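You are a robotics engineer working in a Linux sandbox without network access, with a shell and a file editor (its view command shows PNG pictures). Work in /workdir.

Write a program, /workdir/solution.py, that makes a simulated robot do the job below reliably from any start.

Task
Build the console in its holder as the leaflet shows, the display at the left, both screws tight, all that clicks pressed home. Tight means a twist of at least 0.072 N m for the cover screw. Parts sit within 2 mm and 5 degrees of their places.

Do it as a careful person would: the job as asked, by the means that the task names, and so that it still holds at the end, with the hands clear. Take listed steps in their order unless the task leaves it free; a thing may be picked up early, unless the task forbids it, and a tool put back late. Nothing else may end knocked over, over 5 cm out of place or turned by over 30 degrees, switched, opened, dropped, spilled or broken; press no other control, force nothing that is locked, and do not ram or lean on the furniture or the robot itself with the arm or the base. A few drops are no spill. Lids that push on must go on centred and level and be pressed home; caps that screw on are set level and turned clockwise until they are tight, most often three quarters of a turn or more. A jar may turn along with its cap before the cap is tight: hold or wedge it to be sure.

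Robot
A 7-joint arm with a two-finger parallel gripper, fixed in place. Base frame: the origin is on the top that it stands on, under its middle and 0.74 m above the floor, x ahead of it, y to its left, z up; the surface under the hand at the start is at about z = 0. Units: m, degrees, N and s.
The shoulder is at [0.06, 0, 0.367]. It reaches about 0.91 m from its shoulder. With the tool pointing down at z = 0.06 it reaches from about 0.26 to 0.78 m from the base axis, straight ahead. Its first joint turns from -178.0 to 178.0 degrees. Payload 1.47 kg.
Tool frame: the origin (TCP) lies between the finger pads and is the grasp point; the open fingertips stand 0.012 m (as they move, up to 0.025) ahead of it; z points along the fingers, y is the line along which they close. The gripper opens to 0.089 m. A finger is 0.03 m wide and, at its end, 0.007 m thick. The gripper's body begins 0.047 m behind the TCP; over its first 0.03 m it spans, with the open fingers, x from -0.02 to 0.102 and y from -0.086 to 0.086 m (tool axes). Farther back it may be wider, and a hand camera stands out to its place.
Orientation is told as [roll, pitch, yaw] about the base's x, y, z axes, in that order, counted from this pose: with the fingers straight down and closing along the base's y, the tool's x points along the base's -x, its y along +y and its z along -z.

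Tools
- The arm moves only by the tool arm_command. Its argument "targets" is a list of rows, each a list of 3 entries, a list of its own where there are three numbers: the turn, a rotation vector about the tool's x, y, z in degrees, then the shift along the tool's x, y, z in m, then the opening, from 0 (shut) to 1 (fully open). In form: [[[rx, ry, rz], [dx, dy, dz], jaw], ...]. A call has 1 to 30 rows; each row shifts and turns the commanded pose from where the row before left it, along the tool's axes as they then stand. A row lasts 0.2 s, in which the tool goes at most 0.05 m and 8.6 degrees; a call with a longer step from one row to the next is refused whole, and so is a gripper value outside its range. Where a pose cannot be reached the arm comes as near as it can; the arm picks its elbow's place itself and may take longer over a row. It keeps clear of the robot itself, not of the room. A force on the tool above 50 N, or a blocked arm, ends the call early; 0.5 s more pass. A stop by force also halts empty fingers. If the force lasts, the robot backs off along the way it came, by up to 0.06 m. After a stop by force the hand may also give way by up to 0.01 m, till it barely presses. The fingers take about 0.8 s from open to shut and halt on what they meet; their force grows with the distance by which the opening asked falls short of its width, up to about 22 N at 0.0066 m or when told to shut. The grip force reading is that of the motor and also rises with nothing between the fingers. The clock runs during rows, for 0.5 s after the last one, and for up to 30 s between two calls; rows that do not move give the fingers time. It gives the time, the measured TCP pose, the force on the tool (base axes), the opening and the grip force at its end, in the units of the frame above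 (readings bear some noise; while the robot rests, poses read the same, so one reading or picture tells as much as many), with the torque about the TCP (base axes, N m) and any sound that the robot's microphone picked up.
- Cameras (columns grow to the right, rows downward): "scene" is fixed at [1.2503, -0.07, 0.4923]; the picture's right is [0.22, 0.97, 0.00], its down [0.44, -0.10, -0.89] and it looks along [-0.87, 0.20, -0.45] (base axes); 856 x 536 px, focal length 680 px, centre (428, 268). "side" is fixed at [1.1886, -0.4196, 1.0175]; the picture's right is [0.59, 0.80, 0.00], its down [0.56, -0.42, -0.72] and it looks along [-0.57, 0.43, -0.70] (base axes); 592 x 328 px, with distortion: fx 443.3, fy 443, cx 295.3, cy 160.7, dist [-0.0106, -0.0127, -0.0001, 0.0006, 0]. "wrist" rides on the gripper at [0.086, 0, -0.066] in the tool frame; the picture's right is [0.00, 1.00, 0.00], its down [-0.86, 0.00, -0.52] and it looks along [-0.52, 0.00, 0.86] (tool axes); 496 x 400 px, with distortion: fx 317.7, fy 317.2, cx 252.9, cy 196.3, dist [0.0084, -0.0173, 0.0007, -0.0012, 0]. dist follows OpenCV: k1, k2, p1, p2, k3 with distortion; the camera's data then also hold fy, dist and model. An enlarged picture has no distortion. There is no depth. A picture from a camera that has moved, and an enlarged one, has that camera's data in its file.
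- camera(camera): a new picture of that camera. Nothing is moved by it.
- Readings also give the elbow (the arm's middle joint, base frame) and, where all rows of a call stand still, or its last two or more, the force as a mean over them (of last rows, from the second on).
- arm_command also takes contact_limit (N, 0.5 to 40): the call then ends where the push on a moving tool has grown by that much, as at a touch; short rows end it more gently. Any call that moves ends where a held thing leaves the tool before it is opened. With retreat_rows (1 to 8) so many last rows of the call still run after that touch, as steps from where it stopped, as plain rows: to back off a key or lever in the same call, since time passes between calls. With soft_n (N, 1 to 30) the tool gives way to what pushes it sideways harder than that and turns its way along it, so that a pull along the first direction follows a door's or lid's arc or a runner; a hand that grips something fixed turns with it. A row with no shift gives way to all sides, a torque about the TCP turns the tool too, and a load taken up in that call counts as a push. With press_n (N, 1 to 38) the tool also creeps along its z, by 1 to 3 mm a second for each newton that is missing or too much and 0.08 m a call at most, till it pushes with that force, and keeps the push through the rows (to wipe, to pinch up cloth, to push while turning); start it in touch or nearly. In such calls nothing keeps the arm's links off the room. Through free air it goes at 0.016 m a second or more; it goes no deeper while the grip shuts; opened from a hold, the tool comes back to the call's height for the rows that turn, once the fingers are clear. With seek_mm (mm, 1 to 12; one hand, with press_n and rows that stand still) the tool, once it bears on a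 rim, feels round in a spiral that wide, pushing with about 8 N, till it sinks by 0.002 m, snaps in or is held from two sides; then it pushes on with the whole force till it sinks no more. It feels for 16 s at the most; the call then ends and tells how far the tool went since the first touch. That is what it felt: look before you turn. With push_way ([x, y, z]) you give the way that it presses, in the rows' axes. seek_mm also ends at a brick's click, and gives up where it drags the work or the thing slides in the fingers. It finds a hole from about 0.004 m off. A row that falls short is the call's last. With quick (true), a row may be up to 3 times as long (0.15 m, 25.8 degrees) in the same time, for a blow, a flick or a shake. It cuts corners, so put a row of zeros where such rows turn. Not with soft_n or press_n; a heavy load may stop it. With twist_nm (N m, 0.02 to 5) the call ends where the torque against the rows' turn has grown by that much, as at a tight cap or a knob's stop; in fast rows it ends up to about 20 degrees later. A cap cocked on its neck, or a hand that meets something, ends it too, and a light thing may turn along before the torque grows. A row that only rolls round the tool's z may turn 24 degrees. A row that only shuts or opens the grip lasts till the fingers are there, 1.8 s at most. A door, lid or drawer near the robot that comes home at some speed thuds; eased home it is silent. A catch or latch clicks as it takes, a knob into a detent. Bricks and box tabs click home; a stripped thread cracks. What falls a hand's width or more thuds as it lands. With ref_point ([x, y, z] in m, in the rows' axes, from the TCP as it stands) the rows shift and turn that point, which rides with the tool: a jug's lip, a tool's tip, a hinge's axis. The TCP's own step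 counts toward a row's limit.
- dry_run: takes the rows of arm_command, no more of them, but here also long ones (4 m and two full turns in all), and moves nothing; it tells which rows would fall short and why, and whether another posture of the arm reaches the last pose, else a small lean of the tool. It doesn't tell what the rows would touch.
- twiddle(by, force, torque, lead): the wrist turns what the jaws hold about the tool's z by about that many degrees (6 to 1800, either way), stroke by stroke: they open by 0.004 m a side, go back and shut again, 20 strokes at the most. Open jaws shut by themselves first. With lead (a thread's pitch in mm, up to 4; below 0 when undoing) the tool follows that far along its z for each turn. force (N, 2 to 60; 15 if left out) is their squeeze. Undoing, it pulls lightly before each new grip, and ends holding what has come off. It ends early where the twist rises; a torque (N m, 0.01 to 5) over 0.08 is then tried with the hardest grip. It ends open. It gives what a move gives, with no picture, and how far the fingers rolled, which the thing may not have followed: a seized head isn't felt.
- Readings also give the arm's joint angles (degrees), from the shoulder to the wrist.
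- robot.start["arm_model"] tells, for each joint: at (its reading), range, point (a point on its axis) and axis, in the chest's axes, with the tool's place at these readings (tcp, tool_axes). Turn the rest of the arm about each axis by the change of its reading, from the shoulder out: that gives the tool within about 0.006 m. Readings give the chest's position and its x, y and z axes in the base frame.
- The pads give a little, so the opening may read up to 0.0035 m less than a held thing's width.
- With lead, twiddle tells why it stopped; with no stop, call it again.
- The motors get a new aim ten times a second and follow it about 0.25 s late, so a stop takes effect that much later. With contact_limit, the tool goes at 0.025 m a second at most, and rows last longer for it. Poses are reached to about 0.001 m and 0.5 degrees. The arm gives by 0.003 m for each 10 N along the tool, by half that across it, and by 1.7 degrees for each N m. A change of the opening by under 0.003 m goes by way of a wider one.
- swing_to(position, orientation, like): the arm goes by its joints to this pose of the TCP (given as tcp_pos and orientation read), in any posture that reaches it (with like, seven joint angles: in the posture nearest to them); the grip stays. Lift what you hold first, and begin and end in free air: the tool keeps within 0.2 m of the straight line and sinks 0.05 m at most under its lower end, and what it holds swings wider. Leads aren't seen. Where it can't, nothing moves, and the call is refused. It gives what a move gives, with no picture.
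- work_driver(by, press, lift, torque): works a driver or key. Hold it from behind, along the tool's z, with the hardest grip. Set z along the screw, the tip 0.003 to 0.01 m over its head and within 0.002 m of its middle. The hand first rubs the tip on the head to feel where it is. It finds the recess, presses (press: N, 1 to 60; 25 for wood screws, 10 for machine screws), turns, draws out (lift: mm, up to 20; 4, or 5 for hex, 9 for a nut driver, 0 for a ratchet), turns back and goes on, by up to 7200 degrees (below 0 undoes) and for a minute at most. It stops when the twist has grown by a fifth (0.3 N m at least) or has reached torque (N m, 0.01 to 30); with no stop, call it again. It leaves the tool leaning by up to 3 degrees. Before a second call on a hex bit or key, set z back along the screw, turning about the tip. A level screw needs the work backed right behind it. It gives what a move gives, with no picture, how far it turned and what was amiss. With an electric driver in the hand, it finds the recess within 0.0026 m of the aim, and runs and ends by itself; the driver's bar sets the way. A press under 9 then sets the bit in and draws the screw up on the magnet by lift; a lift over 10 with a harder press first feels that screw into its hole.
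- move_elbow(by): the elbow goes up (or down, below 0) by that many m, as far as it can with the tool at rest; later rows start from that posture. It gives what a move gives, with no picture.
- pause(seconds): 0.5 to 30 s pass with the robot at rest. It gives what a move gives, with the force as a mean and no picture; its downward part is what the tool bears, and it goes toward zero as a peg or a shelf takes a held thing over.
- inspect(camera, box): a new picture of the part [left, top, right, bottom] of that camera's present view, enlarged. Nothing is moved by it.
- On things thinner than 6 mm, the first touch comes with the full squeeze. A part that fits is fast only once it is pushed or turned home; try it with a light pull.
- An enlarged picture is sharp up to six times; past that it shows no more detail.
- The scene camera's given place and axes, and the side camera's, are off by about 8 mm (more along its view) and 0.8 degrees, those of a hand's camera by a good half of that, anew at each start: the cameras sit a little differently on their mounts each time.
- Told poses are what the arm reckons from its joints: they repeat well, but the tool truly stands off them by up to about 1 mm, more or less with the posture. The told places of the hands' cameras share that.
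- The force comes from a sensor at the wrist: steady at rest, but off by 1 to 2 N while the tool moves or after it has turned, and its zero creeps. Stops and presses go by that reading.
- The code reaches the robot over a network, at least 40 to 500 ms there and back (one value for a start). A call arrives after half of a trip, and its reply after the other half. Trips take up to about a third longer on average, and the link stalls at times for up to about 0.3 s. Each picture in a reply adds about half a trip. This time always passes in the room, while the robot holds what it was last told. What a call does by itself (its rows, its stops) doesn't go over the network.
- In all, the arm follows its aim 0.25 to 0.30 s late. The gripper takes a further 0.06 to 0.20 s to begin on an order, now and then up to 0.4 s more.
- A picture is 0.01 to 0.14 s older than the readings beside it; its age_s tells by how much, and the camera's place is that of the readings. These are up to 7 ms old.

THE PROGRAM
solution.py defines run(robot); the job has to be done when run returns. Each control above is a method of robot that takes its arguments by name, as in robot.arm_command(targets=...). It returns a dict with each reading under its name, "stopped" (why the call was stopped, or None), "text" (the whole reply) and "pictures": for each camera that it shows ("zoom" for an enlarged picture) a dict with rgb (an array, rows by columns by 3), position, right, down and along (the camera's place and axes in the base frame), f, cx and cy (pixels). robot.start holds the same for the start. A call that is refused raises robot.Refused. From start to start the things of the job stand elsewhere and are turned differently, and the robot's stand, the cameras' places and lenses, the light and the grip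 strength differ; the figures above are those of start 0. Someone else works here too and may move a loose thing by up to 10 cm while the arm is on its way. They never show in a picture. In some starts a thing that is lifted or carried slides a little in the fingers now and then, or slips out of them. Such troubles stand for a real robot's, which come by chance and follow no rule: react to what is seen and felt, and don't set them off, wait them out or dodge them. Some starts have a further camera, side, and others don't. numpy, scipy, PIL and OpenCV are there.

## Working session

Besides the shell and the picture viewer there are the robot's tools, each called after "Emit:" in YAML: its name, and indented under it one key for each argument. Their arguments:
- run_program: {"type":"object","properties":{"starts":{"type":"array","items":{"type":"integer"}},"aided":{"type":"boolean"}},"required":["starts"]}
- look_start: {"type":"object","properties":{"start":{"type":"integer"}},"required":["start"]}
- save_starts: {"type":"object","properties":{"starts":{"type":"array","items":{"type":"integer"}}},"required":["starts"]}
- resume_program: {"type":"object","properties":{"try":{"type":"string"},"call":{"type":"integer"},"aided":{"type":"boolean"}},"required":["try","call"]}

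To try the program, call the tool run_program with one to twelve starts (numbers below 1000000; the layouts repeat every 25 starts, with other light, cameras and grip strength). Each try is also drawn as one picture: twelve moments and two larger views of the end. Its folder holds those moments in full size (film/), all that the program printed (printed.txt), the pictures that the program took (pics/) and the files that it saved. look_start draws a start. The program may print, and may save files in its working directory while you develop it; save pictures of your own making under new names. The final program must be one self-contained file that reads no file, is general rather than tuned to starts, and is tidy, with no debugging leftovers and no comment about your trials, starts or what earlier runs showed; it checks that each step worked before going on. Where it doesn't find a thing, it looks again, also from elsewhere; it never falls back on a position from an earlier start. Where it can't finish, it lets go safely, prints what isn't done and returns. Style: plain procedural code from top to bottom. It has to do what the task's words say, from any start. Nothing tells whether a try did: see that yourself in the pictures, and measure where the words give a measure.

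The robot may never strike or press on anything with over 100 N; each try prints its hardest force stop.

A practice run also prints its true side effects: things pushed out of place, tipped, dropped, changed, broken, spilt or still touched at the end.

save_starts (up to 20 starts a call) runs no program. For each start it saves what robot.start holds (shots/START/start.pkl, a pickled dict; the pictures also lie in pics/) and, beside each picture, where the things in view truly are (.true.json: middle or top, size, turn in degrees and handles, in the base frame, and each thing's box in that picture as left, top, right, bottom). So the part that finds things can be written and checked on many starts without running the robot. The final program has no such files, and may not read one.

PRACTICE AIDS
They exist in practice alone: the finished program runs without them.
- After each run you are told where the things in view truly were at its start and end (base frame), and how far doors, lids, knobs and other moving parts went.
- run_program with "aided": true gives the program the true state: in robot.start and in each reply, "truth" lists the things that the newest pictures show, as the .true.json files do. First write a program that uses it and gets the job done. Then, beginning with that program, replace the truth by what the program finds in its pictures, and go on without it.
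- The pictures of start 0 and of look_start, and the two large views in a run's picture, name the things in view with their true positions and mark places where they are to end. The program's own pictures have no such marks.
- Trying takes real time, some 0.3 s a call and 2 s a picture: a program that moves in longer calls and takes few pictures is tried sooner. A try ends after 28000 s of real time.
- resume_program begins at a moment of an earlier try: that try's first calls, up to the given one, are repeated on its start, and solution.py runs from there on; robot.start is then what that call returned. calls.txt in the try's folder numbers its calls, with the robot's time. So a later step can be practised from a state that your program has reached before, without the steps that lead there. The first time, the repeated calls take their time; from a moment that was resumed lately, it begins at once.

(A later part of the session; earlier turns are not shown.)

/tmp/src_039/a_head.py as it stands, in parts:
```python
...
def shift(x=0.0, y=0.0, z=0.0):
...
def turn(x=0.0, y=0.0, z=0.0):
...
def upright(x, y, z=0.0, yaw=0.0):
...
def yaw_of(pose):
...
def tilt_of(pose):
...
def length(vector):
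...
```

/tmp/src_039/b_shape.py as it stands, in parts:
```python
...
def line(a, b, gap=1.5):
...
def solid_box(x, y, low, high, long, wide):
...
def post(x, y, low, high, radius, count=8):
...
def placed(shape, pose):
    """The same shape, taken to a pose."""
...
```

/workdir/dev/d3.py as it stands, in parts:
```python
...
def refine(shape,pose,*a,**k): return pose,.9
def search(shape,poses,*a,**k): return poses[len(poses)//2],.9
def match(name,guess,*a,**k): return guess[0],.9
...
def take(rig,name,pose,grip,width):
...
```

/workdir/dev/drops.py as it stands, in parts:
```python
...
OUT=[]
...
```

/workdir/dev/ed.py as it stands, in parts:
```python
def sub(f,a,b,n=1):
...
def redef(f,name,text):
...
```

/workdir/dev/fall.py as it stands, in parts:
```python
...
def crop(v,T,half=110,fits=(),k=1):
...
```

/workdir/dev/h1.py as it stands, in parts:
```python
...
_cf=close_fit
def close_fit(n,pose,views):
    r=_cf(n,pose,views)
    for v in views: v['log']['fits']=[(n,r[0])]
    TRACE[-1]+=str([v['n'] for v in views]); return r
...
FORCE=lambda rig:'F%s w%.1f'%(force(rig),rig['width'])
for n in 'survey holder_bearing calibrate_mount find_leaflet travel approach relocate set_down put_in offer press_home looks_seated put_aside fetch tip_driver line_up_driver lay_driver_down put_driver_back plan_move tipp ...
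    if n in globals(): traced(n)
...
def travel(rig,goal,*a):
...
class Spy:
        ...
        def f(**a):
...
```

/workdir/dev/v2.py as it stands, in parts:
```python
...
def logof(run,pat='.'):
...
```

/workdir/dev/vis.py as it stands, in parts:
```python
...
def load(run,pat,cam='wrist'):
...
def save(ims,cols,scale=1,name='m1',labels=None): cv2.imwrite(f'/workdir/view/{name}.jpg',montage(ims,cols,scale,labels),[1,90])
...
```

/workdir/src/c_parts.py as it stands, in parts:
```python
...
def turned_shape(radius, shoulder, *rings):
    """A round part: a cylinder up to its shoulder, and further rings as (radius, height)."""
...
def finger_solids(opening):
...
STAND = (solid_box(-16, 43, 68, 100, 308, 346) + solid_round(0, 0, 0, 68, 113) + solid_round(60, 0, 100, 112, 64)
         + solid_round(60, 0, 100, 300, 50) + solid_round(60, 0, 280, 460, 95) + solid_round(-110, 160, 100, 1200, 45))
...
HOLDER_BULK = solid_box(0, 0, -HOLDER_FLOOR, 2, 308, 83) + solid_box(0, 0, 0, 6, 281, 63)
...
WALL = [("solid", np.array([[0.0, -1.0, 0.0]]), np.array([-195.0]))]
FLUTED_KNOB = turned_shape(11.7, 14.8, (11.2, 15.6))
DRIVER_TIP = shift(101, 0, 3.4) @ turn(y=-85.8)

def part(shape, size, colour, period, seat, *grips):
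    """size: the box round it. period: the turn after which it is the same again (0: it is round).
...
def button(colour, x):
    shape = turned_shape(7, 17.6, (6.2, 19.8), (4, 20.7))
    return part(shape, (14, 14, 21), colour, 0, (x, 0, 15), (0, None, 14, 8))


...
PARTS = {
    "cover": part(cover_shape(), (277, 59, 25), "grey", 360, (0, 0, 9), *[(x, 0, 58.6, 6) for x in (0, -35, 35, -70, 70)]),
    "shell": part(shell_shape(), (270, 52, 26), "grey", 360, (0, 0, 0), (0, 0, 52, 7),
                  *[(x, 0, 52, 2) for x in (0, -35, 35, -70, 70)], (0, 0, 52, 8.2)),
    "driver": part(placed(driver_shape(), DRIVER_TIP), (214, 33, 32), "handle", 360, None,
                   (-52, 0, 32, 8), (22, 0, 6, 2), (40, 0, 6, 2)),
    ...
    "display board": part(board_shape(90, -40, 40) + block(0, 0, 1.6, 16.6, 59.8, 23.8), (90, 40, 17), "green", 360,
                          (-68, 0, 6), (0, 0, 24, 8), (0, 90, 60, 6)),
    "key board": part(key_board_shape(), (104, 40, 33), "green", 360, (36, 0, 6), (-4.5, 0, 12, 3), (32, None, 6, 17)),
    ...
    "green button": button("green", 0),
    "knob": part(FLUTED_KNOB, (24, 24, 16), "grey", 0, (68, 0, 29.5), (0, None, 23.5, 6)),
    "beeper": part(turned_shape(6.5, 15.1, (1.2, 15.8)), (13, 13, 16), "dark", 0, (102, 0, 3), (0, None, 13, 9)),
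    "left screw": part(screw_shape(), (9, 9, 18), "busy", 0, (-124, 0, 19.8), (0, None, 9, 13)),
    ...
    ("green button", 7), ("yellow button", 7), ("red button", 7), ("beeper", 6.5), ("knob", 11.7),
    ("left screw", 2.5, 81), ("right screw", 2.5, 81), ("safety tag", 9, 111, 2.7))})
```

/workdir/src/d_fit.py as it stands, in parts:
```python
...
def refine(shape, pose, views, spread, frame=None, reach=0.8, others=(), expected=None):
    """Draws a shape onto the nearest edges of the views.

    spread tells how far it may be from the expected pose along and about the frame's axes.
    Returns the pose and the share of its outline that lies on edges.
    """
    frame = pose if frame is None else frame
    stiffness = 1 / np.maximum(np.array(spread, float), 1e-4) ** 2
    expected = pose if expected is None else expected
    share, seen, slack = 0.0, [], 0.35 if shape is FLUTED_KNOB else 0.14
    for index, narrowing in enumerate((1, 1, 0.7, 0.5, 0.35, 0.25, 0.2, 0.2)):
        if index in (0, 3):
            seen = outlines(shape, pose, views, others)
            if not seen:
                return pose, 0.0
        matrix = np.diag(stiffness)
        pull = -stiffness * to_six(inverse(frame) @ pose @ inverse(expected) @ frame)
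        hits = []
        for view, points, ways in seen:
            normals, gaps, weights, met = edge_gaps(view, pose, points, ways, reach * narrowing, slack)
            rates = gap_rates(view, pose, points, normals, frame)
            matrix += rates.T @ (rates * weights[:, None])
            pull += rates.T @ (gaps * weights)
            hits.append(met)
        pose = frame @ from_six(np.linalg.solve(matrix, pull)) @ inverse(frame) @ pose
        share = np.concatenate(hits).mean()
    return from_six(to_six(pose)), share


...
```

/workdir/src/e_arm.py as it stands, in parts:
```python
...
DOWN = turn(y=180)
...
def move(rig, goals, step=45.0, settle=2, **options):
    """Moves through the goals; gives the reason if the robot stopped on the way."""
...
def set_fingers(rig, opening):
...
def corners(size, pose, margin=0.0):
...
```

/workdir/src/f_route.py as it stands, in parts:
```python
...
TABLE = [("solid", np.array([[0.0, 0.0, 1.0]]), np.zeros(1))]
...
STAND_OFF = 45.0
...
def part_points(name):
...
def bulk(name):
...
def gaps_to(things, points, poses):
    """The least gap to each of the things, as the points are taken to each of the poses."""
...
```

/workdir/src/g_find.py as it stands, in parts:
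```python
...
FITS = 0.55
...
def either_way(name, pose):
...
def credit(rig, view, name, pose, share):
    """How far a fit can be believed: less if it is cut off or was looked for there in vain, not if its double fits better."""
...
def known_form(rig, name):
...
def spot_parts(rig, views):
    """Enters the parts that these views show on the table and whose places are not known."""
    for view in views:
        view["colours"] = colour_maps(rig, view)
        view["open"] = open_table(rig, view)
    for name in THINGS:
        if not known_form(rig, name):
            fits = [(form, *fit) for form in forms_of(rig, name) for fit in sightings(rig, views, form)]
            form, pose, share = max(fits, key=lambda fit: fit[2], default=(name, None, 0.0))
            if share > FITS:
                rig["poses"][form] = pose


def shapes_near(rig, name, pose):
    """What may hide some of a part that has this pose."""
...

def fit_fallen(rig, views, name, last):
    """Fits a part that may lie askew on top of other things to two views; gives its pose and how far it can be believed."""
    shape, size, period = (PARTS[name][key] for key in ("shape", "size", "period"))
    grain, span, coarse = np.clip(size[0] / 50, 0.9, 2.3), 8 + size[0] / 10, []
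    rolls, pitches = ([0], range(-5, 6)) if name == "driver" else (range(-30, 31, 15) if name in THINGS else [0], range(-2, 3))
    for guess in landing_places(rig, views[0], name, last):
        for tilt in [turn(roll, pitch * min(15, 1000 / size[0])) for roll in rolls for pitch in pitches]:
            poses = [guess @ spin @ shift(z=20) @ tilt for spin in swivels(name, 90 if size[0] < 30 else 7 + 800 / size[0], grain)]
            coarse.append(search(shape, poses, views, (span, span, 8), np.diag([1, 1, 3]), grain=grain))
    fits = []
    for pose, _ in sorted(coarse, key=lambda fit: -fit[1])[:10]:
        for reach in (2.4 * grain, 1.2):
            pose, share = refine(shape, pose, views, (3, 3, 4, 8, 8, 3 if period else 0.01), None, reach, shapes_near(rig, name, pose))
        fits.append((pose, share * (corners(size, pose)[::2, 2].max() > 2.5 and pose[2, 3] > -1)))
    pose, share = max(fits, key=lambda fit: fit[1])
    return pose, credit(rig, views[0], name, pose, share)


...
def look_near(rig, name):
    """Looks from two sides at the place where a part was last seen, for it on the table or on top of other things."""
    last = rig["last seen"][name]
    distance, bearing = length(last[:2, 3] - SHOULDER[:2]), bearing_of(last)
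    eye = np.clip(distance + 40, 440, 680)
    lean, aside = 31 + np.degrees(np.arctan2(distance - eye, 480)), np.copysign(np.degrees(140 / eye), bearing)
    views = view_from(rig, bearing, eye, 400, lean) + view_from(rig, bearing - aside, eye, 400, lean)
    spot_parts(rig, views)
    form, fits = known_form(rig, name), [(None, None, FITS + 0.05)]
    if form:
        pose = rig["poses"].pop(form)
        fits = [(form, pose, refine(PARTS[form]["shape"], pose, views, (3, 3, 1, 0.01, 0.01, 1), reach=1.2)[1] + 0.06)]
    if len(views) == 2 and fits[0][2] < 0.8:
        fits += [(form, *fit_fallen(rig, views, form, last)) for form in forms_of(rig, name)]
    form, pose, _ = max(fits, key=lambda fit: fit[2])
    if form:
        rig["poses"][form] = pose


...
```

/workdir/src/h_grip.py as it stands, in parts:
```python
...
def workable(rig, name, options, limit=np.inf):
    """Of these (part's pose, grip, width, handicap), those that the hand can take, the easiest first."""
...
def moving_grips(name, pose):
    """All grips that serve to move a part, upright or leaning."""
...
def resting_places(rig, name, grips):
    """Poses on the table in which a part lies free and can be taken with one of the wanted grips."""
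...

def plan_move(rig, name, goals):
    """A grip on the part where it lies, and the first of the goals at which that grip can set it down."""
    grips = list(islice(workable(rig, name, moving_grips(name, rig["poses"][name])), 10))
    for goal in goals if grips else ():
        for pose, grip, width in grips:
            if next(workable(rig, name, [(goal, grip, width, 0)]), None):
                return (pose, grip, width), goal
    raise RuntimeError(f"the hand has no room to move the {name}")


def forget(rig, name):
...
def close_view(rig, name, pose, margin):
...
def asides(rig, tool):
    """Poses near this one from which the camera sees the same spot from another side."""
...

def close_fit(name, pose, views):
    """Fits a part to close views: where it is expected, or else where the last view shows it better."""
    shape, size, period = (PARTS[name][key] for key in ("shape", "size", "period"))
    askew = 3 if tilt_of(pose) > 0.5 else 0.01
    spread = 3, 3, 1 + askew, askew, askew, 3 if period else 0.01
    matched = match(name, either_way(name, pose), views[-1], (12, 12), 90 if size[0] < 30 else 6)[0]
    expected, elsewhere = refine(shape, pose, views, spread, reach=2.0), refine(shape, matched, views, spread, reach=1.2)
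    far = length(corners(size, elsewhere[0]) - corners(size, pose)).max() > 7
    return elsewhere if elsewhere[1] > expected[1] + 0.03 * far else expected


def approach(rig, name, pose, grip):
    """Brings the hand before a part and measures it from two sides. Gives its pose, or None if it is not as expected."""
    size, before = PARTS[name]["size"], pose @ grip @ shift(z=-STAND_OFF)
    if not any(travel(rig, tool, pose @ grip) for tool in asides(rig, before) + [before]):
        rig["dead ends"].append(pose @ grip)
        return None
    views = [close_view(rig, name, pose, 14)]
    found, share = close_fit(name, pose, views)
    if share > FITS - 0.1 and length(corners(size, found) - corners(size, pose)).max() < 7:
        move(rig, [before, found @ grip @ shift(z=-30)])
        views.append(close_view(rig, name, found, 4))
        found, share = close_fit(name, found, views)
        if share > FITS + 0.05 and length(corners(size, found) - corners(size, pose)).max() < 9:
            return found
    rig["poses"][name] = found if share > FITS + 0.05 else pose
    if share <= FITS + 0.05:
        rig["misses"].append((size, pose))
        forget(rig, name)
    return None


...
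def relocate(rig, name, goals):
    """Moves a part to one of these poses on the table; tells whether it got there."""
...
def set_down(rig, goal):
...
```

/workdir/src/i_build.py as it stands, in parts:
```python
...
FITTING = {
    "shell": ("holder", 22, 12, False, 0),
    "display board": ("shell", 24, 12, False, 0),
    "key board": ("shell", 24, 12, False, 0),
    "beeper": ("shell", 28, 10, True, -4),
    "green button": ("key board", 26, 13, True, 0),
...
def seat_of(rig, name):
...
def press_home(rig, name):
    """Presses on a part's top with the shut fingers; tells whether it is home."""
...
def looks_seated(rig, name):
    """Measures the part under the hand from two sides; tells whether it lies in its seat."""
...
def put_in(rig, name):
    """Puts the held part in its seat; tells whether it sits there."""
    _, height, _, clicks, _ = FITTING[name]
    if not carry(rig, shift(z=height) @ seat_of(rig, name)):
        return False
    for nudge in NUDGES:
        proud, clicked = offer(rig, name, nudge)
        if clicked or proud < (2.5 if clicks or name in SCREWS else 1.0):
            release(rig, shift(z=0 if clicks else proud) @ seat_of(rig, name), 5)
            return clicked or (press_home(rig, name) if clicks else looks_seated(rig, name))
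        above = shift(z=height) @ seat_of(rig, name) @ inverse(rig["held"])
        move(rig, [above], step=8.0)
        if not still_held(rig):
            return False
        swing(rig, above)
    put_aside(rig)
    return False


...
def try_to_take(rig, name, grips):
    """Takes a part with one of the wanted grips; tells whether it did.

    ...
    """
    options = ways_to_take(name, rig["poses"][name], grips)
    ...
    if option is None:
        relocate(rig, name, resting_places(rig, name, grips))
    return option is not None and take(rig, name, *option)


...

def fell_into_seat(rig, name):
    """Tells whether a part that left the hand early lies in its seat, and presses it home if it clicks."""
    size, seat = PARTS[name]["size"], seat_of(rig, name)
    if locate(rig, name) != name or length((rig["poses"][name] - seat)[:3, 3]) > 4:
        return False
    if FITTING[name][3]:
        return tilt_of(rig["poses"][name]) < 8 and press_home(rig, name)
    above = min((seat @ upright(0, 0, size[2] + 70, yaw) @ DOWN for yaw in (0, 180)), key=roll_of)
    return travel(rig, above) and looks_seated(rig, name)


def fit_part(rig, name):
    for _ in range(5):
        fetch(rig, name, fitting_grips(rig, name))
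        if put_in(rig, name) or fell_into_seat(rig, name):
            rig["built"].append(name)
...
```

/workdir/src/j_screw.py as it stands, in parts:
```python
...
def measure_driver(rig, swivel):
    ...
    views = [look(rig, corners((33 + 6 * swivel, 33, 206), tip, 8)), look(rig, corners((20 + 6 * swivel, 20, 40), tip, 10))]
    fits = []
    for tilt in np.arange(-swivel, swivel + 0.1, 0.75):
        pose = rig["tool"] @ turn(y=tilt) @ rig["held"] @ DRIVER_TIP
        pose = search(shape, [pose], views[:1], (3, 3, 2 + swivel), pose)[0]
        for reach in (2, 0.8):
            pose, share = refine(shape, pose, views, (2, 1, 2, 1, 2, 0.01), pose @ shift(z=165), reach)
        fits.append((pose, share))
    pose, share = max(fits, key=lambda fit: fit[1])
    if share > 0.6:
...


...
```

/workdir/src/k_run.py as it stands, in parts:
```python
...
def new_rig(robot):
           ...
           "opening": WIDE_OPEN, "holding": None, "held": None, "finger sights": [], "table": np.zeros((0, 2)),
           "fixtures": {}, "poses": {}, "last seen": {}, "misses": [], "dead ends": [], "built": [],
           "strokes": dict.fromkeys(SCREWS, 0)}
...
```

View /workdir/view/m1.jpg

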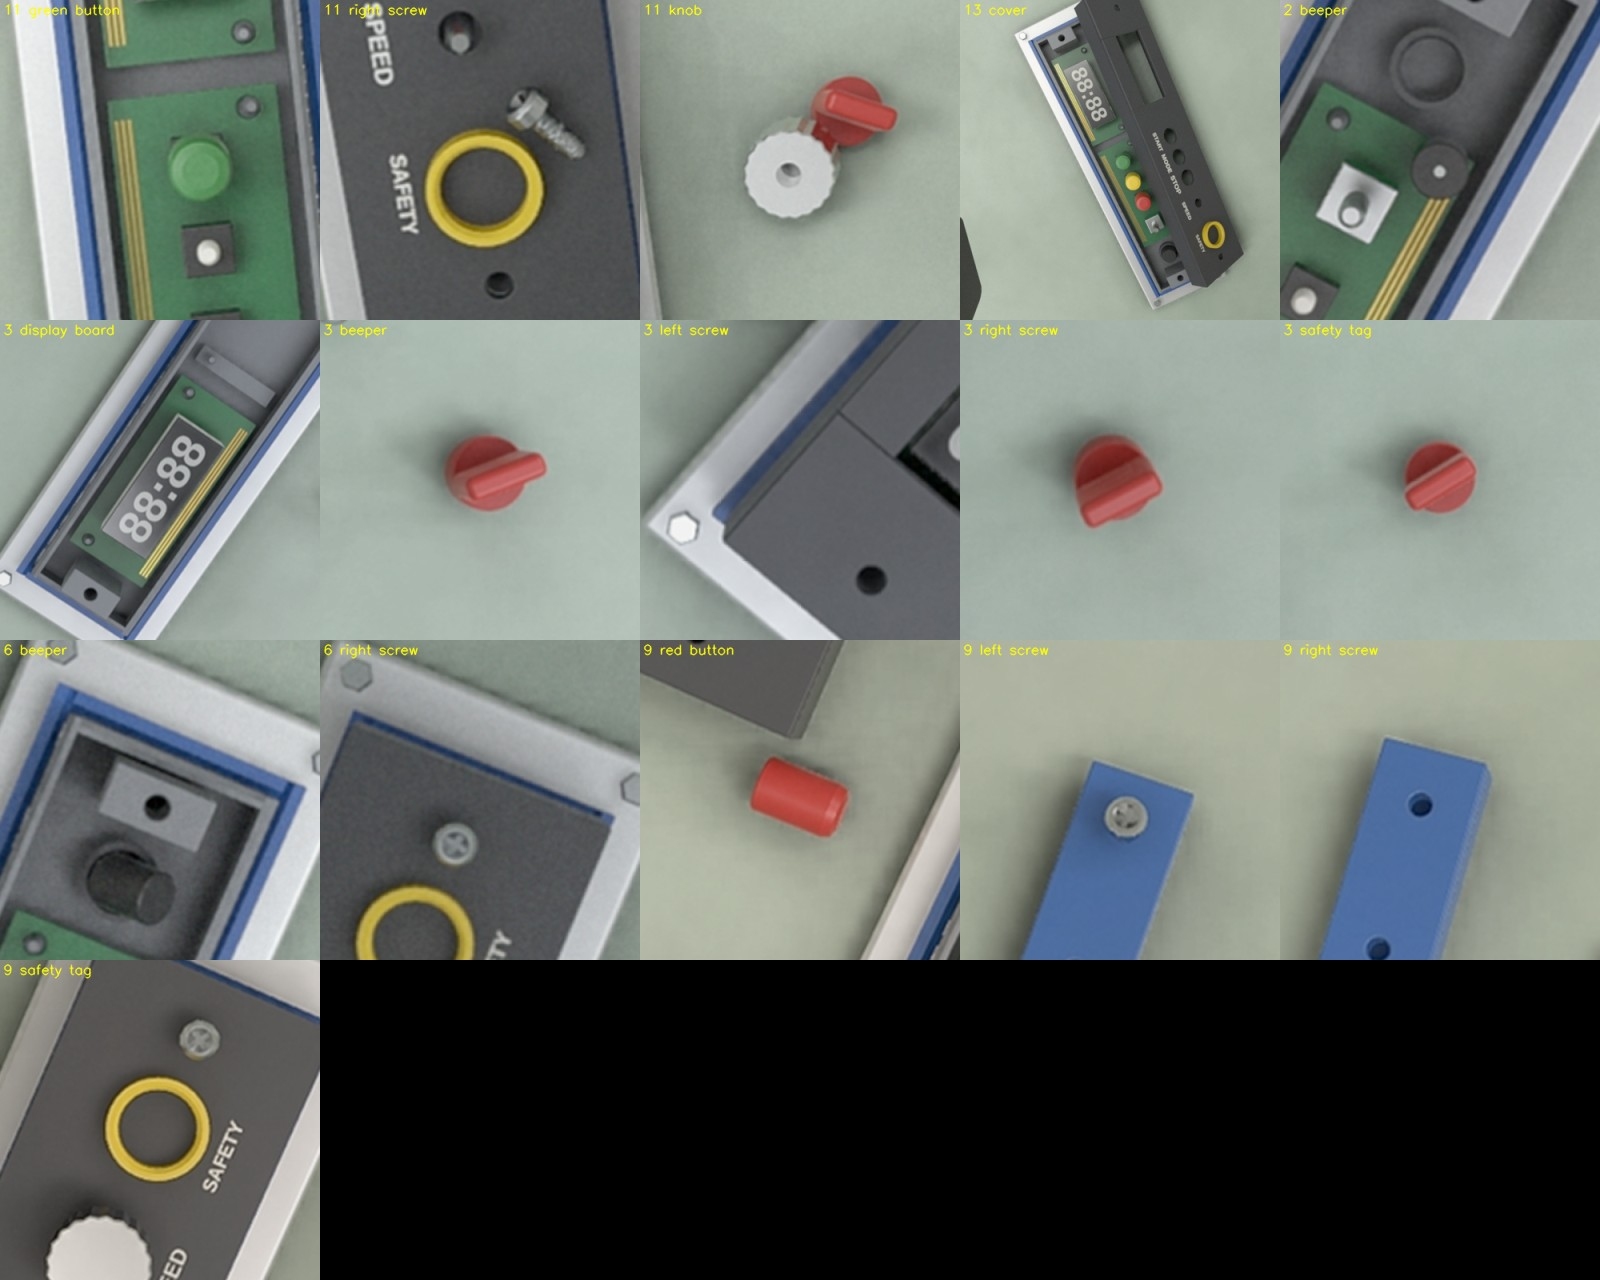

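```bash
cd /workdir; cat > /tmp/a.py <<'E'
exec(open('/workdir/dev/fall.py').read())
ims=[]
for run in ('040_start3','040_start2','040_start11','040_start6'):
    V=[v for v in logof(run,'approach') if v['fits'] and v['fits'][0][0]=='safety tag'][:2]
    for v in V:
        T=v['fits'][0][1]; ims+=[crop(v,T,18,[],2),crop(v,T,18,[(PARTS['safety tag']['shape'],T)],2)]
save(ims[:12],4,1)
E
python /tmp/a.py; grep -h "close_fit.*( )" runs/040*/trace.txt | sed -E 's/.*close_fit ([a-z ]+) <.*> ([0-9.]+)\)/\1:\2/' | sort | awk -F: '{a[$1]=a[$1]" "substr($2,3,2)} END{for(k in a) print k,a[k]}'
```

```text
toppled yellow button  71 81 85
beeper  65 65 66 86 88 92 93 94 94 95 96 96 97 97
window  49 66 67 70 72 77 79 80 81 85 88 89 90 93
toppled green button  70
driver  57 60 65 74 75 76 81 82 82 83 85 87
key board  90 90 91 93 93 93 94 94 96 97
safety tag  43 56 72 74 81 82 86 88
red button  48 73 94 95 95 96 96 97 97
toppled right screw  72 77
yellow button  65 86 88 89 91 92 93 93 94 94 95
display board  86 87 88 93 94 95 95 95 96 97
toppled safety tag  65
toppled red button  78 87
shell  85 88 88 88 88 88 89 90 94 95 95 95
right screw  64 83 85 89 91 92
toppled beeper  58 63 76 89
left screw  69 72 73 85 86 87 88 96
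knob  90 91 92 93 94 94 95 96 96 97 97
green button  74 82 88 89 90 92 92 92 92 93 95 96 96
cover  89 92 92 93 94 95 96 96
```

View /workdir/view/m1.jpg

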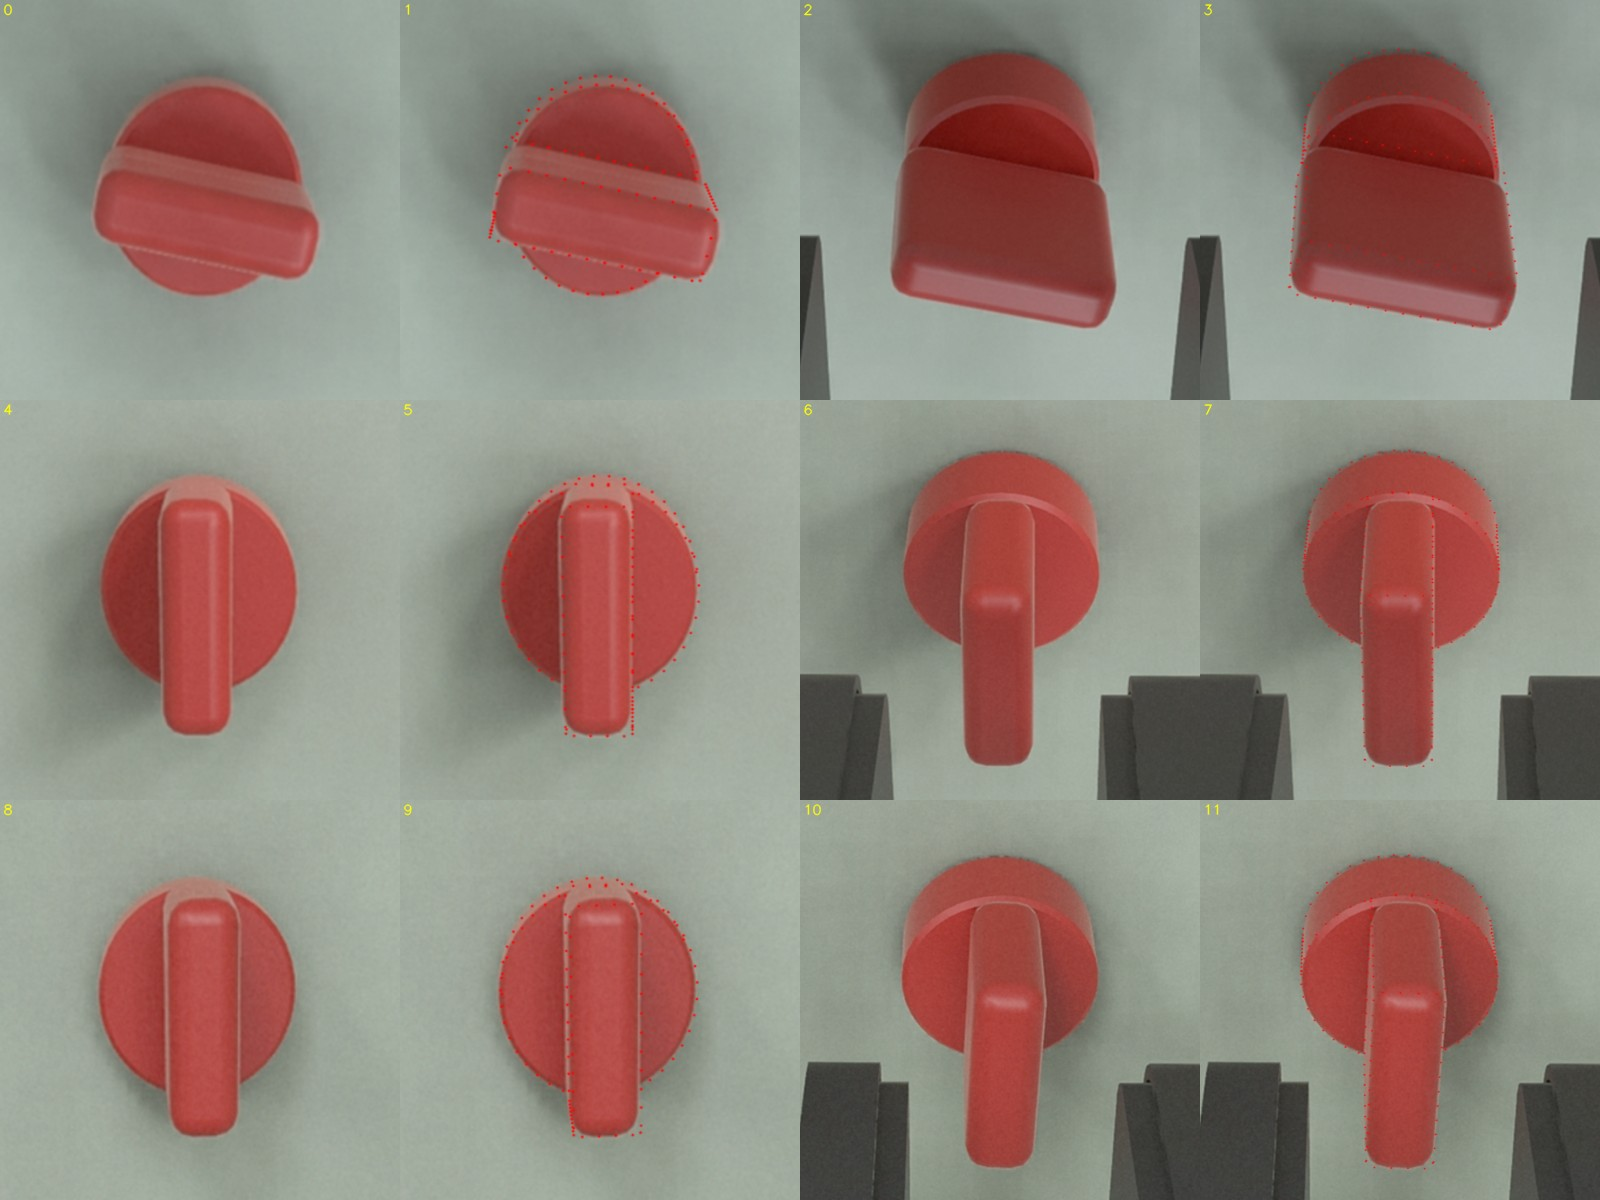

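```bash
cd /workdir; cat > dev/pairs.py <<'E'
"""collect the close view pairs of approach"""
exec(open('/workdir/dev/fall.py').read())
def pairs(name,pat='0[34]*'):
    out=[]
    for d in sorted(glob.glob(f'/workdir/runs/{pat}/log.pkl')):
        L=pickle.load(open(d,'rb'))
        for i in range(len(L)-1):
            a,b=L[i:i+2]
            if all('approach' in v['tag'] and v['fits'] and v['fits'][0][0]==name for v in(a,b)) and int(b['tag'].split(':')[1])-int(a['tag'].split(':')[1])==2:
                V=[]
                for l in(a,b):
                    rgb=cv2.imdecode(l['png'],1); V.append(dict(l,rgb=rgb,light=rgb.astype(np.float32),hiders=[(finger_solids(l['width']),l['tool'])]))
                out.append((d.split('/')[-2],i,V,b['fits'][0][1]))
    return out
E
cat > /tmp/a.py <<'E'
exec(open('/workdir/dev/pairs.py').read())
P=[p for p in pairs('safety tag') if tilt_of(p[3])<1]
def tag(r=1.5,H=23.5,L=9,W=3,D=8,R=9,C=7.4):
    it=turned_shape(R,C)+solid_box(0,0,0,H-r,2*L,2*(W-r))+solid_box(0,0,0,H-r,2*(L-r),2*W)+solid_box(0,0,0,H,2*(L-r),2*(W-r))
    for s in(-1,1):
        it+=line((-7,s*W,D),(7,s*W,D))+post(L-r,s*(W-r),9,H-r,r)+post(r-L,s*(W-r),9,H-r,r)
        it+=placed(post(0,0,r-L,L-r,r,10),shift(0,s*(W-r),H-r)@turn(y=90))+placed(post(0,0,r-W,W-r,r,3),shift(s*(L-r),0,H-r)@turn(x=90))
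    return it
def ev(S): return np.array([refine(S,T,V,(3,3,1,.01,.01,3),reach=1.2)[1] for _,_,V,T in P])
print(ev(PARTS['safety tag']['shape'])); x=dict(r=1.5,H=23.5,L=9,W=3,D=8,R=9,C=7.4); b=ev(tag(**x)).mean(); print(ev(tag(**x)))
for st in(.25,.25,.1):
  for k in x:
    for s in(-st,st):
        y=dict(x,**{k:x[k]+s}); m=ev(tag(**y)).mean()
        if m>b+.002: b,x=m,y
print(x,ev(tag(**x)))
E
time python /tmp/a.py
```

```text
[0.8  0.8  0.73 0.83 0.74 0.66 0.86 0.79 0.67 0.73 0.65 0.82 0.75 0.71 0.86 0.55 0.45 0.82 0.82 0.87]
[0.9  0.84 0.8  0.89 0.73 0.68 0.91 0.88 0.62 0.77 0.6  0.86 0.7  0.75 0.88 0.65 0.48 0.92 0.86 0.94]
{'r': 1.75, 'H': 23.25, 'L': 8.5, 'W': 3, 'D': 8.25, 'R': 9, 'C': 7.15} [0.93 0.86 0.81 0.88 0.84 0.73 0.93 0.89 0.65 0.81 0.65 0.91 0.74 0.85 0.93 0.7  0.51 0.95 0.9  0.94]
real	0m30.528s
user	0m28.879s
sys	0m1.301s
```

```bash
cd /workdir; sed -i '/^print(ev(PARTS/,$d' /tmp/a.py; cat >> /tmp/a.py <<'E'
S=tag(1.75,23.25,8.6,3,8.2,9,7.2); ims=[]; lab=[]
FLUTED_KNOB=S; print(ev(S))
for k in (5,8,10,16):
    run,i,V,T=P[k]; T,s=refine(S,T,V,(3,3,1,.01,.01,3),reach=1.2); print(run,s,[refine(S,T,[v],(3,3,1,.01,.01,3),reach=1.2)[1] for v in V])
    for v in V: ims+=[crop(v,T,18,[([('edge',np.zeros((1,3)),np.ones((1,3)))],T),(S,T)],2)]; lab.append(run)
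save(ims,4,.9,labels=lab)
E
python /tmp/a.py
```

```text
[0.97 0.98 1.   1.   0.99 0.99 0.99 0.99 0.93 0.95 0.98 0.99 0.96 0.97 0.97 0.89 0.63 1.   0.99 1.  ]
037_start74 0.98570454 [np.float32(0.9956149), np.float32(1.0)]
039_start76 0.92750794 [np.float32(0.954023), np.float32(0.9389327)]
039_start87 0.97975373 [np.float32(0.9666707), np.float32(0.9927536)]
040_start6 0.6297988 [np.float32(0.9695088), np.float32(0.42483664)]
```

View /workdir/view/m1.jpg

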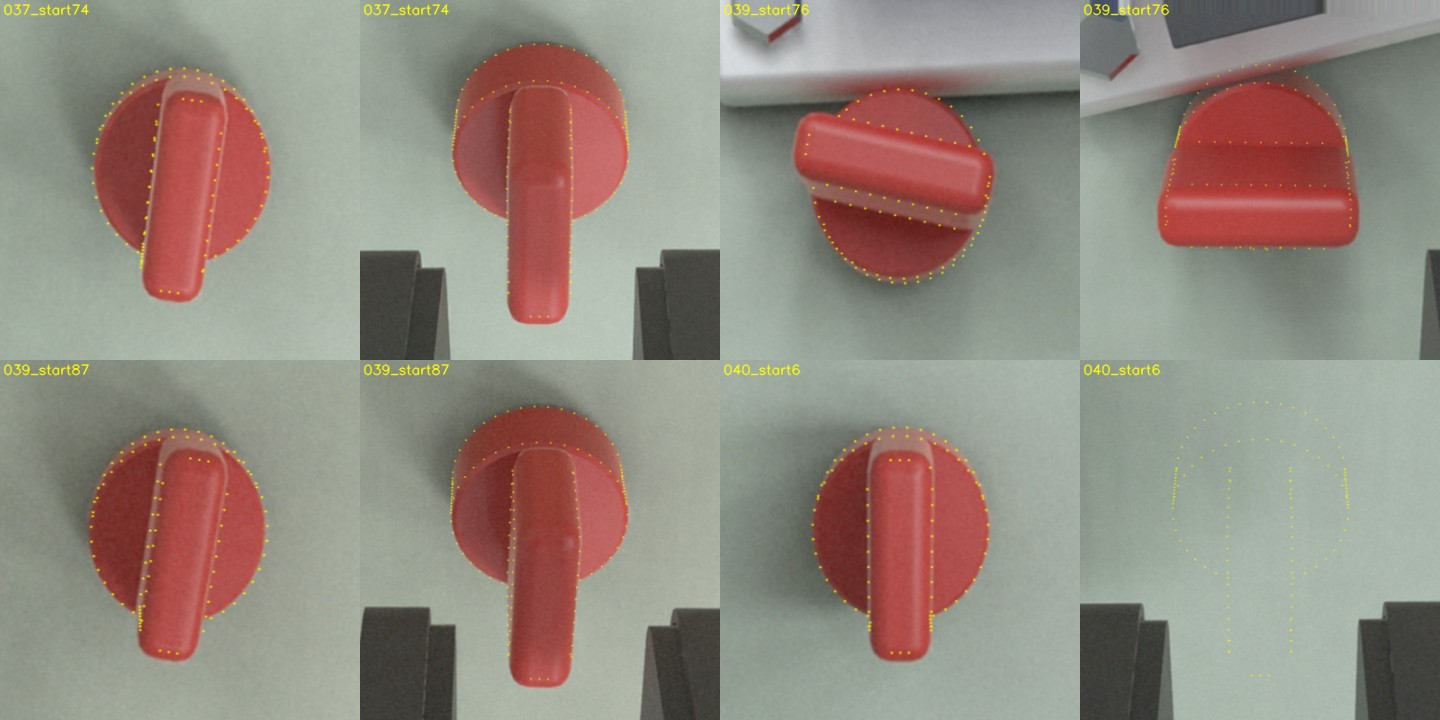

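```bash
cd /workdir; sed -n '/fell_into_seat  display/,/FAIL/p' runs/040_start3/trace.txt | grep -v "panorama\|unknown" | cut -c1-170 | head -14; cat > /tmp/e.py <<'E'
exec(open('/workdir/dev/ed.py').read())
sub('c_parts','''FLUTED_KNOB = turned_shape(11.7, 14.8, (11.2, 15.6))
''','')
sub('c_parts','part(FLUTED_KNOB,','part(turned_shape(11.7, 14.8, (11.2, 15.6)),')
sub('c_parts','''("safety tag", 9, 111, 2.7))})
''','''("safety tag", 9, 111, 2.7))})
ROUGH_SHAPES = [PARTS[name]["shape"] for name in PARTS if name.endswith(("knob", "tag", "driver"))]
''')
sub('d_fit','0.35 if shape is FLUTED_KNOB else 0.14','0.32 if any(shape is rough for rough in ROUGH_SHAPES) else 0.14')
sub('c_parts','(0, 90, 60, 6)),','(0, 90, 60, 6), (0, 0, 24, 10.5)),')
sub('c_parts','(0, None, 13, 9)),','(0, None, 13, 9), (0, None, 13, 12)),')
sub('c_parts','(0, None, 14, 8))','(0, None, 14, 8), (0, None, 14, 13))')
redef('h_grip','close_fit','''def close_fit(name, pose, views):
    """Fits a part to close views: where it is expected, or else where the last view shows it better."""
    shape, size, period = (PARTS[name][key] for key in ("shape", "size", "period"))
    askew = 3 if tilt_of(pose) > 0.5 else 0.01
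    spread = 3, 3, 1 + askew, askew, askew, 3 if period else 0.01
    matched = match(name, either_way(name, pose), views[-1], (12, 12), 90 if size[0] < 30 else 6)[0]
    expected, elsewhere = refine(shape, pose, views, spread, reach=2.0), refine(shape, matched, views, spread, reach=1.2)
    found, share = elsewhere if elsewhere[1] > expected[1] + 0.03 * (apart(name, elsewhere[0], pose) > 7) else expected
    return found, min(share, refine(shape, found, views[-1:], spread)[1] + 0.08)
''')
sub('h_grip','length(corners(size, found) - corners(size, pose)).max()','apart(name, found, pose)',2)
sub('h_grip','''def close_fit(''','''def apart(name, first, second):
    """How far a part's corners are, at the most, from one of these poses to the other."""
    return length(corners(PARTS[name]["size"], first) - corners(PARTS[name]["size"], second)).max()


def close_fit(''')
sub('h_grip','''    size, before = PARTS[name]["size"], pose @ grip @ shift(z=-STAND_OFF)''','''    before = pose @ grip @ shift(z=-STAND_OFF)''')
sub('h_grip','append((size, pose))','append((PARTS[name]["size"], pose))')
sub('g_find','''def fit_fallen(''','''def rests_on_things(rig, name, pose):
    """Whether a part at this pose is off the table's top, and touches what is known without sinking into it."""
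    points = np.concatenate([item[1] for item in PARTS[name]["shape"] if item[0] == "edge"])
    things = [(TABLE, np.eye(4)), (HOLDER_BULK[:1], shift(z=-2) @ rig["holder"])] + [
        ([item for item in shape if item[0] == "solid"], place) for shape, place in shapes_near(rig, name, pose)]
    raised = corners(PARTS[name]["size"], pose)[::2, 2].max() > 2.5
    return raised and -2.2 < gaps_to(things, points, [pose]).min() < 2 + PARTS[name]["size"][0] / 20


def fit_fallen(''')
sub('g_find','''    fits = []
    for pose, _ in sorted(coarse, key=lambda fit: -fit[1])[:10]:
        for reach in (2.4 * grain, 1.2):
            pose, share = refine(shape, pose, views, (3, 3, 4, 8, 8, 3 if period else 0.01), None, reach, shapes_near(rig, name, pose))
        fits.append((pose, share * (corners(size, pose)[::2, 2].max() > 2.5 and pose[2, 3] > -1)))
    pose, share = max(fits, key=lambda fit: fit[1])
    return pose, credit(rig, views[0], name, pose, share)
''','''    fits = []
    for pose, _ in sorted(coarse, key=lambda fit: -fit[1])[:20]:
        shaded = [dict(view, hiders=view["hiders"] + shapes_near(rig, name, pose)) for view in views]
        for reach in (2.4 * grain, 1.2):
            pose, share = refine(shape, pose, shaded, (3, 3, 4, 8, 8, 3 if period else 0.01), reach=reach)
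        fits.append((pose, credit(rig, shaded[0], name, pose, share * rests_on_things(rig, name, pose))))
    return max(fits, key=lambda fit: fit[1])
''')
sub('g_find','[(None, None, FITS + 0.05)]','[(None, None, FITS + 0.15)]')
redef('i_build','fell_into_seat','''def fell_into_seat(rig, name):
    """Tells whether a part that left the hand over its seat lies in it, and presses it home if it clicks."""
    seat, known = seat_of(rig, name), name in rig["poses"]
    above = min((seat @ upright(0, 0, PARTS[name]["size"][2] + 65, yaw) @ DOWN for yaw in (0, 180)), key=roll_of)
    if length((rig["poses" if known else "last seen"][name] - seat)[:2, 3]) > 15:
        return False
    set_fingers(rig, 60)
    if not travel(rig, above):
        return False
    rig["poses"].setdefault(name, seat)
    if looks_seated(rig, name, FITS + 0.1) and (not FITTING[name][3] or press_home(rig, name)):
        return True
    forget(rig, name)
    return False
''')
redef('i_build','looks_seated','''def looks_seated(rig, name, least):
    """Measures the part under the hand from two sides; tells whether so much of its outline shows it level in its seat."""
    seat, (shape, size, period) = seat_of(rig, name), (PARTS[name][key] for key in ("shape", "size", "period"))
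    views = [close_view(rig, name, seat, 8)]
    for aside in asides(rig, rig["aim"])[:1]:
        move(rig, [aside])
        views.append(close_view(rig, name, seat, 8))
    swivel, proud = 1 if period else 0.01, 4.5 if FITTING[name][3] else 1.8
    fits = [refine(shape, shift(z=lift) @ seat, views, (1, 1, 2, 0.01, 0.01, swivel)) for lift in (-1, 0.5, 2, 3.5)]
    pose, share = max(fits, key=lambda fit: fit[1])
    askew, better = refine(shape, pose, views, (1, 1, 2, 3, 3, swivel), reach=2.0)
    if better > share + 0.08:
        pose, share = askew, better
    rig["poses"][name], offset = pose, (pose - seat)[:3, 3]
    return share > least and length(offset[:2]) < 1.5 and -2.5 < offset[2] < proud and np.ptp(corners(size, pose)[::2, 2]) < 2.2
''')
sub('i_build','else looks_seated(rig, name))','else looks_seated(rig, name, FITS - 0.1))')
redef('h_grip','plan_move','''def plan_move(rig, name, goals):
    """A grip on the part where it lies, and the first of the goals at which that grip can set it down; or None."""
    grips = list(islice(workable(rig, name, moving_grips(name, rig["poses"][name])), 10))
    for goal in goals if grips else ():
        for pose, grip, width in grips:
            if next(workable(rig, name, [(goal, grip, width, 0)]), None):
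                return (pose, grip, width), goal
    return None
''')
redef('h_grip','relocate','''def relocate(rig, name, grips):
    """Moves a part to where it can be taken with one of the grips. If the hand has no room, it moves a neighbour away."""
    loose = [other for other in rig["poses"] if other not in rig["built"] and other != name and PARTS[other]["grips"]]
    gaps = gaps_to([(bulk(other), rig["poses"][other]) for other in loose], part_points(name), [rig["poses"][name]])
    for mover in [name] + [other for gap, other in sorted(zip(gaps, loose)) if gap < 50]:
        wanted = grips if mover == name else [option[1:] for option in moving_grips(mover, None)[:1]]
        plan = plan_move(rig, mover, resting_places(rig, mover, wanted))
        if plan:
            if take(rig, mover, *plan[0]):
                set_down(rig, plan[1])
            return
    raise RuntimeError(f"the hand has no room to move the {name}")
''')
sub('i_build','relocate(rig, name, resting_places(rig, name, grips))','relocate(rig, name, grips)')
sub('g_find','''            if share > FITS:
                rig["poses"][form] = pose
''','''            if share > FITS:
                rig["poses"][form] = pose
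                rig["first seen"].setdefault(name, pose)
''')
sub('k_run','"poses": {}, ','"poses": {}, "first seen": {}, ')
E
python /tmp/e.py; grep -n "home" src/j_screw.py | cut -c1-140
cat > dev/d5.py <<'E'
"""look_near again on the logged pictures"""
exec(open('/workdir/dev/fall.py').read())
ims=[];lab=[]; _ff=fit_fallen; OUT=[]
def fit_fallen(rig,V,n,l):
    r=_ff(rig,V,n,l); OUT.append('%.2f'%r[1]); return r
S=lambda f,P:'%s <%.0f %.0f %.0f y%.0f t%.0f>'%(f[:9],*P[:3,3],yaw_of(P),tilt_of(P)) if f else 'None'
for d in sorted(glob.glob(f'/workdir/runs/{AA[0]}*')):
    run=d.split('/')[-1]; R=pickle.load(open(d+'/rigs.pkl','rb')); R={pickle.loads(v)[1][0]:v for k,v in R.items() if k>0 and pickle.loads(v)[1]}
    L=[v for v in pickle.load(open(d+'/log.pkl','rb')) if 'near' in v]; seen=set()
    for a,b in zip(L[::2],L[1::2]):
        name,last=a['near']
        if name in seen or not re.search(AA[1],name): continue
        seen.add(name); V=[]
        for l in(a,b):
            rgb=cv2.imdecode(l['png'],1); V.append(dict(l,rgb=rgb,light=rgb.astype(np.float32),hiders=[(finger_solids(l['width']),l['tool']),(STAND[:1],np.eye(4))]))
        r=pickle.loads(R.get(name) or R['window'])[2]; r['first seen']={}; r['last seen'][name]=last; r['poses'].pop(name,None); Q=list(V); view_from=lambda *a:[Q.pop(0)]
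        r['fixtures']['wall']=(WALL,r['fixtures']['wall'][1]); OUT.clear()
        look_near(r,name); f=known_form(r,name); P=r['poses'].get(f); old=a['fits'][0] if a['fits'] else (None,None)
        if OUT:
            print(run[9:],name,OUT,S(f,P),'| was',S(*old) if S(*old)!=S(f,P) else 'same',flush=True)
            ims.append(crop(V[0],P if f else last,(20 if f else 90)+PARTS[name]['size'][0]*.5,[(PARTS[f]['shape'],P)] if f else [],3)); lab.append(run[9:]+' '+str(f or 'no '+name))
save(ims,7,.56,labels=lab)
E
export OMP_NUM_THREADS=1 OPENBLAS_NUM_THREADS=1; time timeout 570 python dev/d5.py 040 'screw|beeper|tag|button|knob'
```

```text
 159  210.6   fell_into_seat  display board
 159  210.6     look_near  display board
 159  210.6       travel  <439.2 -75.6 305.6 y-11.3 t23.0> -> True
 172  218.0       travel  <443.8 46.8 305.6 y7.0 t23.0> -> True
 184  226.3       fit_fallen  ( ) display board <425.3 -72.8 70.0 y-45.1 t0.2> -> (<425.4 -71.3 13.0 y-45.1 t2.0> 0.85)
 184  226.3     look_near -> (display board <425.4 -71.3 13.0 y-45.1 t2.0>)
 184  226.3     travel  <425.6 -72.6 100.6 y-45.0 t0.0> -> True
 186  246.9     looks_seated  display board
 189  249.1       refine display board [30, 31] 0.70 [-2.37, -0.28, -4.39, 0.0, 0.0, -0.21]
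 189  249.1       refine display board [30, 31] 0.74 [-2.05, -0.45, -3.81, -0.25, 0.62, -0.01]
 189  249.1     looks_seated -> False
 189  249.1   fell_into_seat -> False
 189  249.1   fetch  display board ((<-0.0 0.0 33.7 y180.0 t0.0> 24 1.14) (<0.0 -0.0 33.7 y-0.0 t0.0> 24 0.014))
 189  249.1     relocate  display board 
173:def put_driver_back(rig, home):
174:    places = [home @ shift(x, y) for x, y in ((0, 0), (15, 0), (-15, 0), (0, 15), (0, -15), (30, 0), (-30, 0))]
186:    home, loose = rig["poses"]["driver"], list(SCREWS)
193:            lay_driver_down(rig, home)
195:            put_driver_back(rig, home)
11 green button ['0.89', '0.63'] green but <481 -49 24 y-180 t0> | was toppled g <481 -40 4 y-91 t19>
11 yellow button ['0.86', '0.60'] yellow bu <460 -50 22 y180 t0> | was yellow bu <460 -50 22 y-0 t0>
11 red button ['0.88', '0.67'] red butto <439 -50 23 y-180 t0> | was same
11 left screw ['0.00', '0.55'] toppled l <357 -87 -0 y-92 t0> | was left scre <604 -48 27 y179 t6>
11 right screw ['0.00', '0.46'] None | was toppled r <377 -49 35 y159 t21>
11 knob ['0.79', '0.56'] knob <475 -134 3 y-2 t21> | was knob <475 -134 3 y-1 t21>
11 safety tag ['0.74', '0.00'] safety ta <380 -50 37 y176 t1> | was same
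13 green button ['0.84', '0.60'] green but <481 -200 22 y180 t0> | was same
13 red button ['0.88', '0.54'] red butto <439 -199 23 y-180 t0> | was same
2 beeper ['0.80', '0.61'] beeper <505 238 15 y-14 t1> | was same
2 green button ['0.87', '0.57'] green but <421 251 23 y0 t0> | was same
2 red button ['0.89', '0.56'] red butto <462 250 23 y0 t0> | was red butto <462 250 23 y-0 t0>
2 right screw ['0.00', '0.63'] None | was right scr <545 249 25 y-0 t4>
2 knob ['0.73', '0.54'] knob <487 250 39 y0 t0> | was same
3 beeper ['0.56', '0.67'] None | was toppled b <563 -207 26 y45 t18>
3 green button ['0.84', '0.62'] green but <481 -107 18 y-36 t1> | was green but <481 -107 18 y-35 t1>
3 left screw ['0.25', '0.00'] toppled l <442 -17 -0 y-136 t0> | was toppled l <403 -19 4 y45 t28>
3 right screw ['0.55', '0.59'] None | was toppled r <541 -315 7 y-172 t9>
3 safety tag ['0.00', '0.00'] None | was same
6 beeper ['0.60', '0.55'] None | was beeper <560 -209 13 y-34 t33>
6 green button ['0.81', '0.69'] green but <473 -121 22 y-45 t0> | was same
6 yellow button ['0.81', '0.59'] yellow bu <488 -136 22 y0 t0> | was yellow bu <488 -136 22 y-45 t0>
6 red button ['0.00', '0.50'] toppled r <658 -4 0 y10 t0> | was same
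6 right screw ['0.00', '0.57'] toppled r <566 -203 39 y-136 t34> | was toppled r <565 -216 12 y-44 t6>
6 knob ['0.65', '0.52'] None | was knob <522 -168 39 y-45 t3>
6 safety tag ['0.66', '0.00'] safety ta <340 -119 -0 y-48 t0> | was same
9 left screw ['0.00', '0.68'] toppled l <701 -372 -0 y43 t0> | was toppled l <762 -354 3 y-45 t7>
9 knob ['0.73', '0.50'] knob <520 -171 37 y-45 t13> | was knob <520 -170 37 y-45 t12>
9 safety tag ['0.00', '0.00'] toppled s <494 -280 -0 y30 t0> | was toppled s <546 -192 23 y-126 t32>
real	6m27.436s
user	6m23.761s
sys	0m3.606s
```

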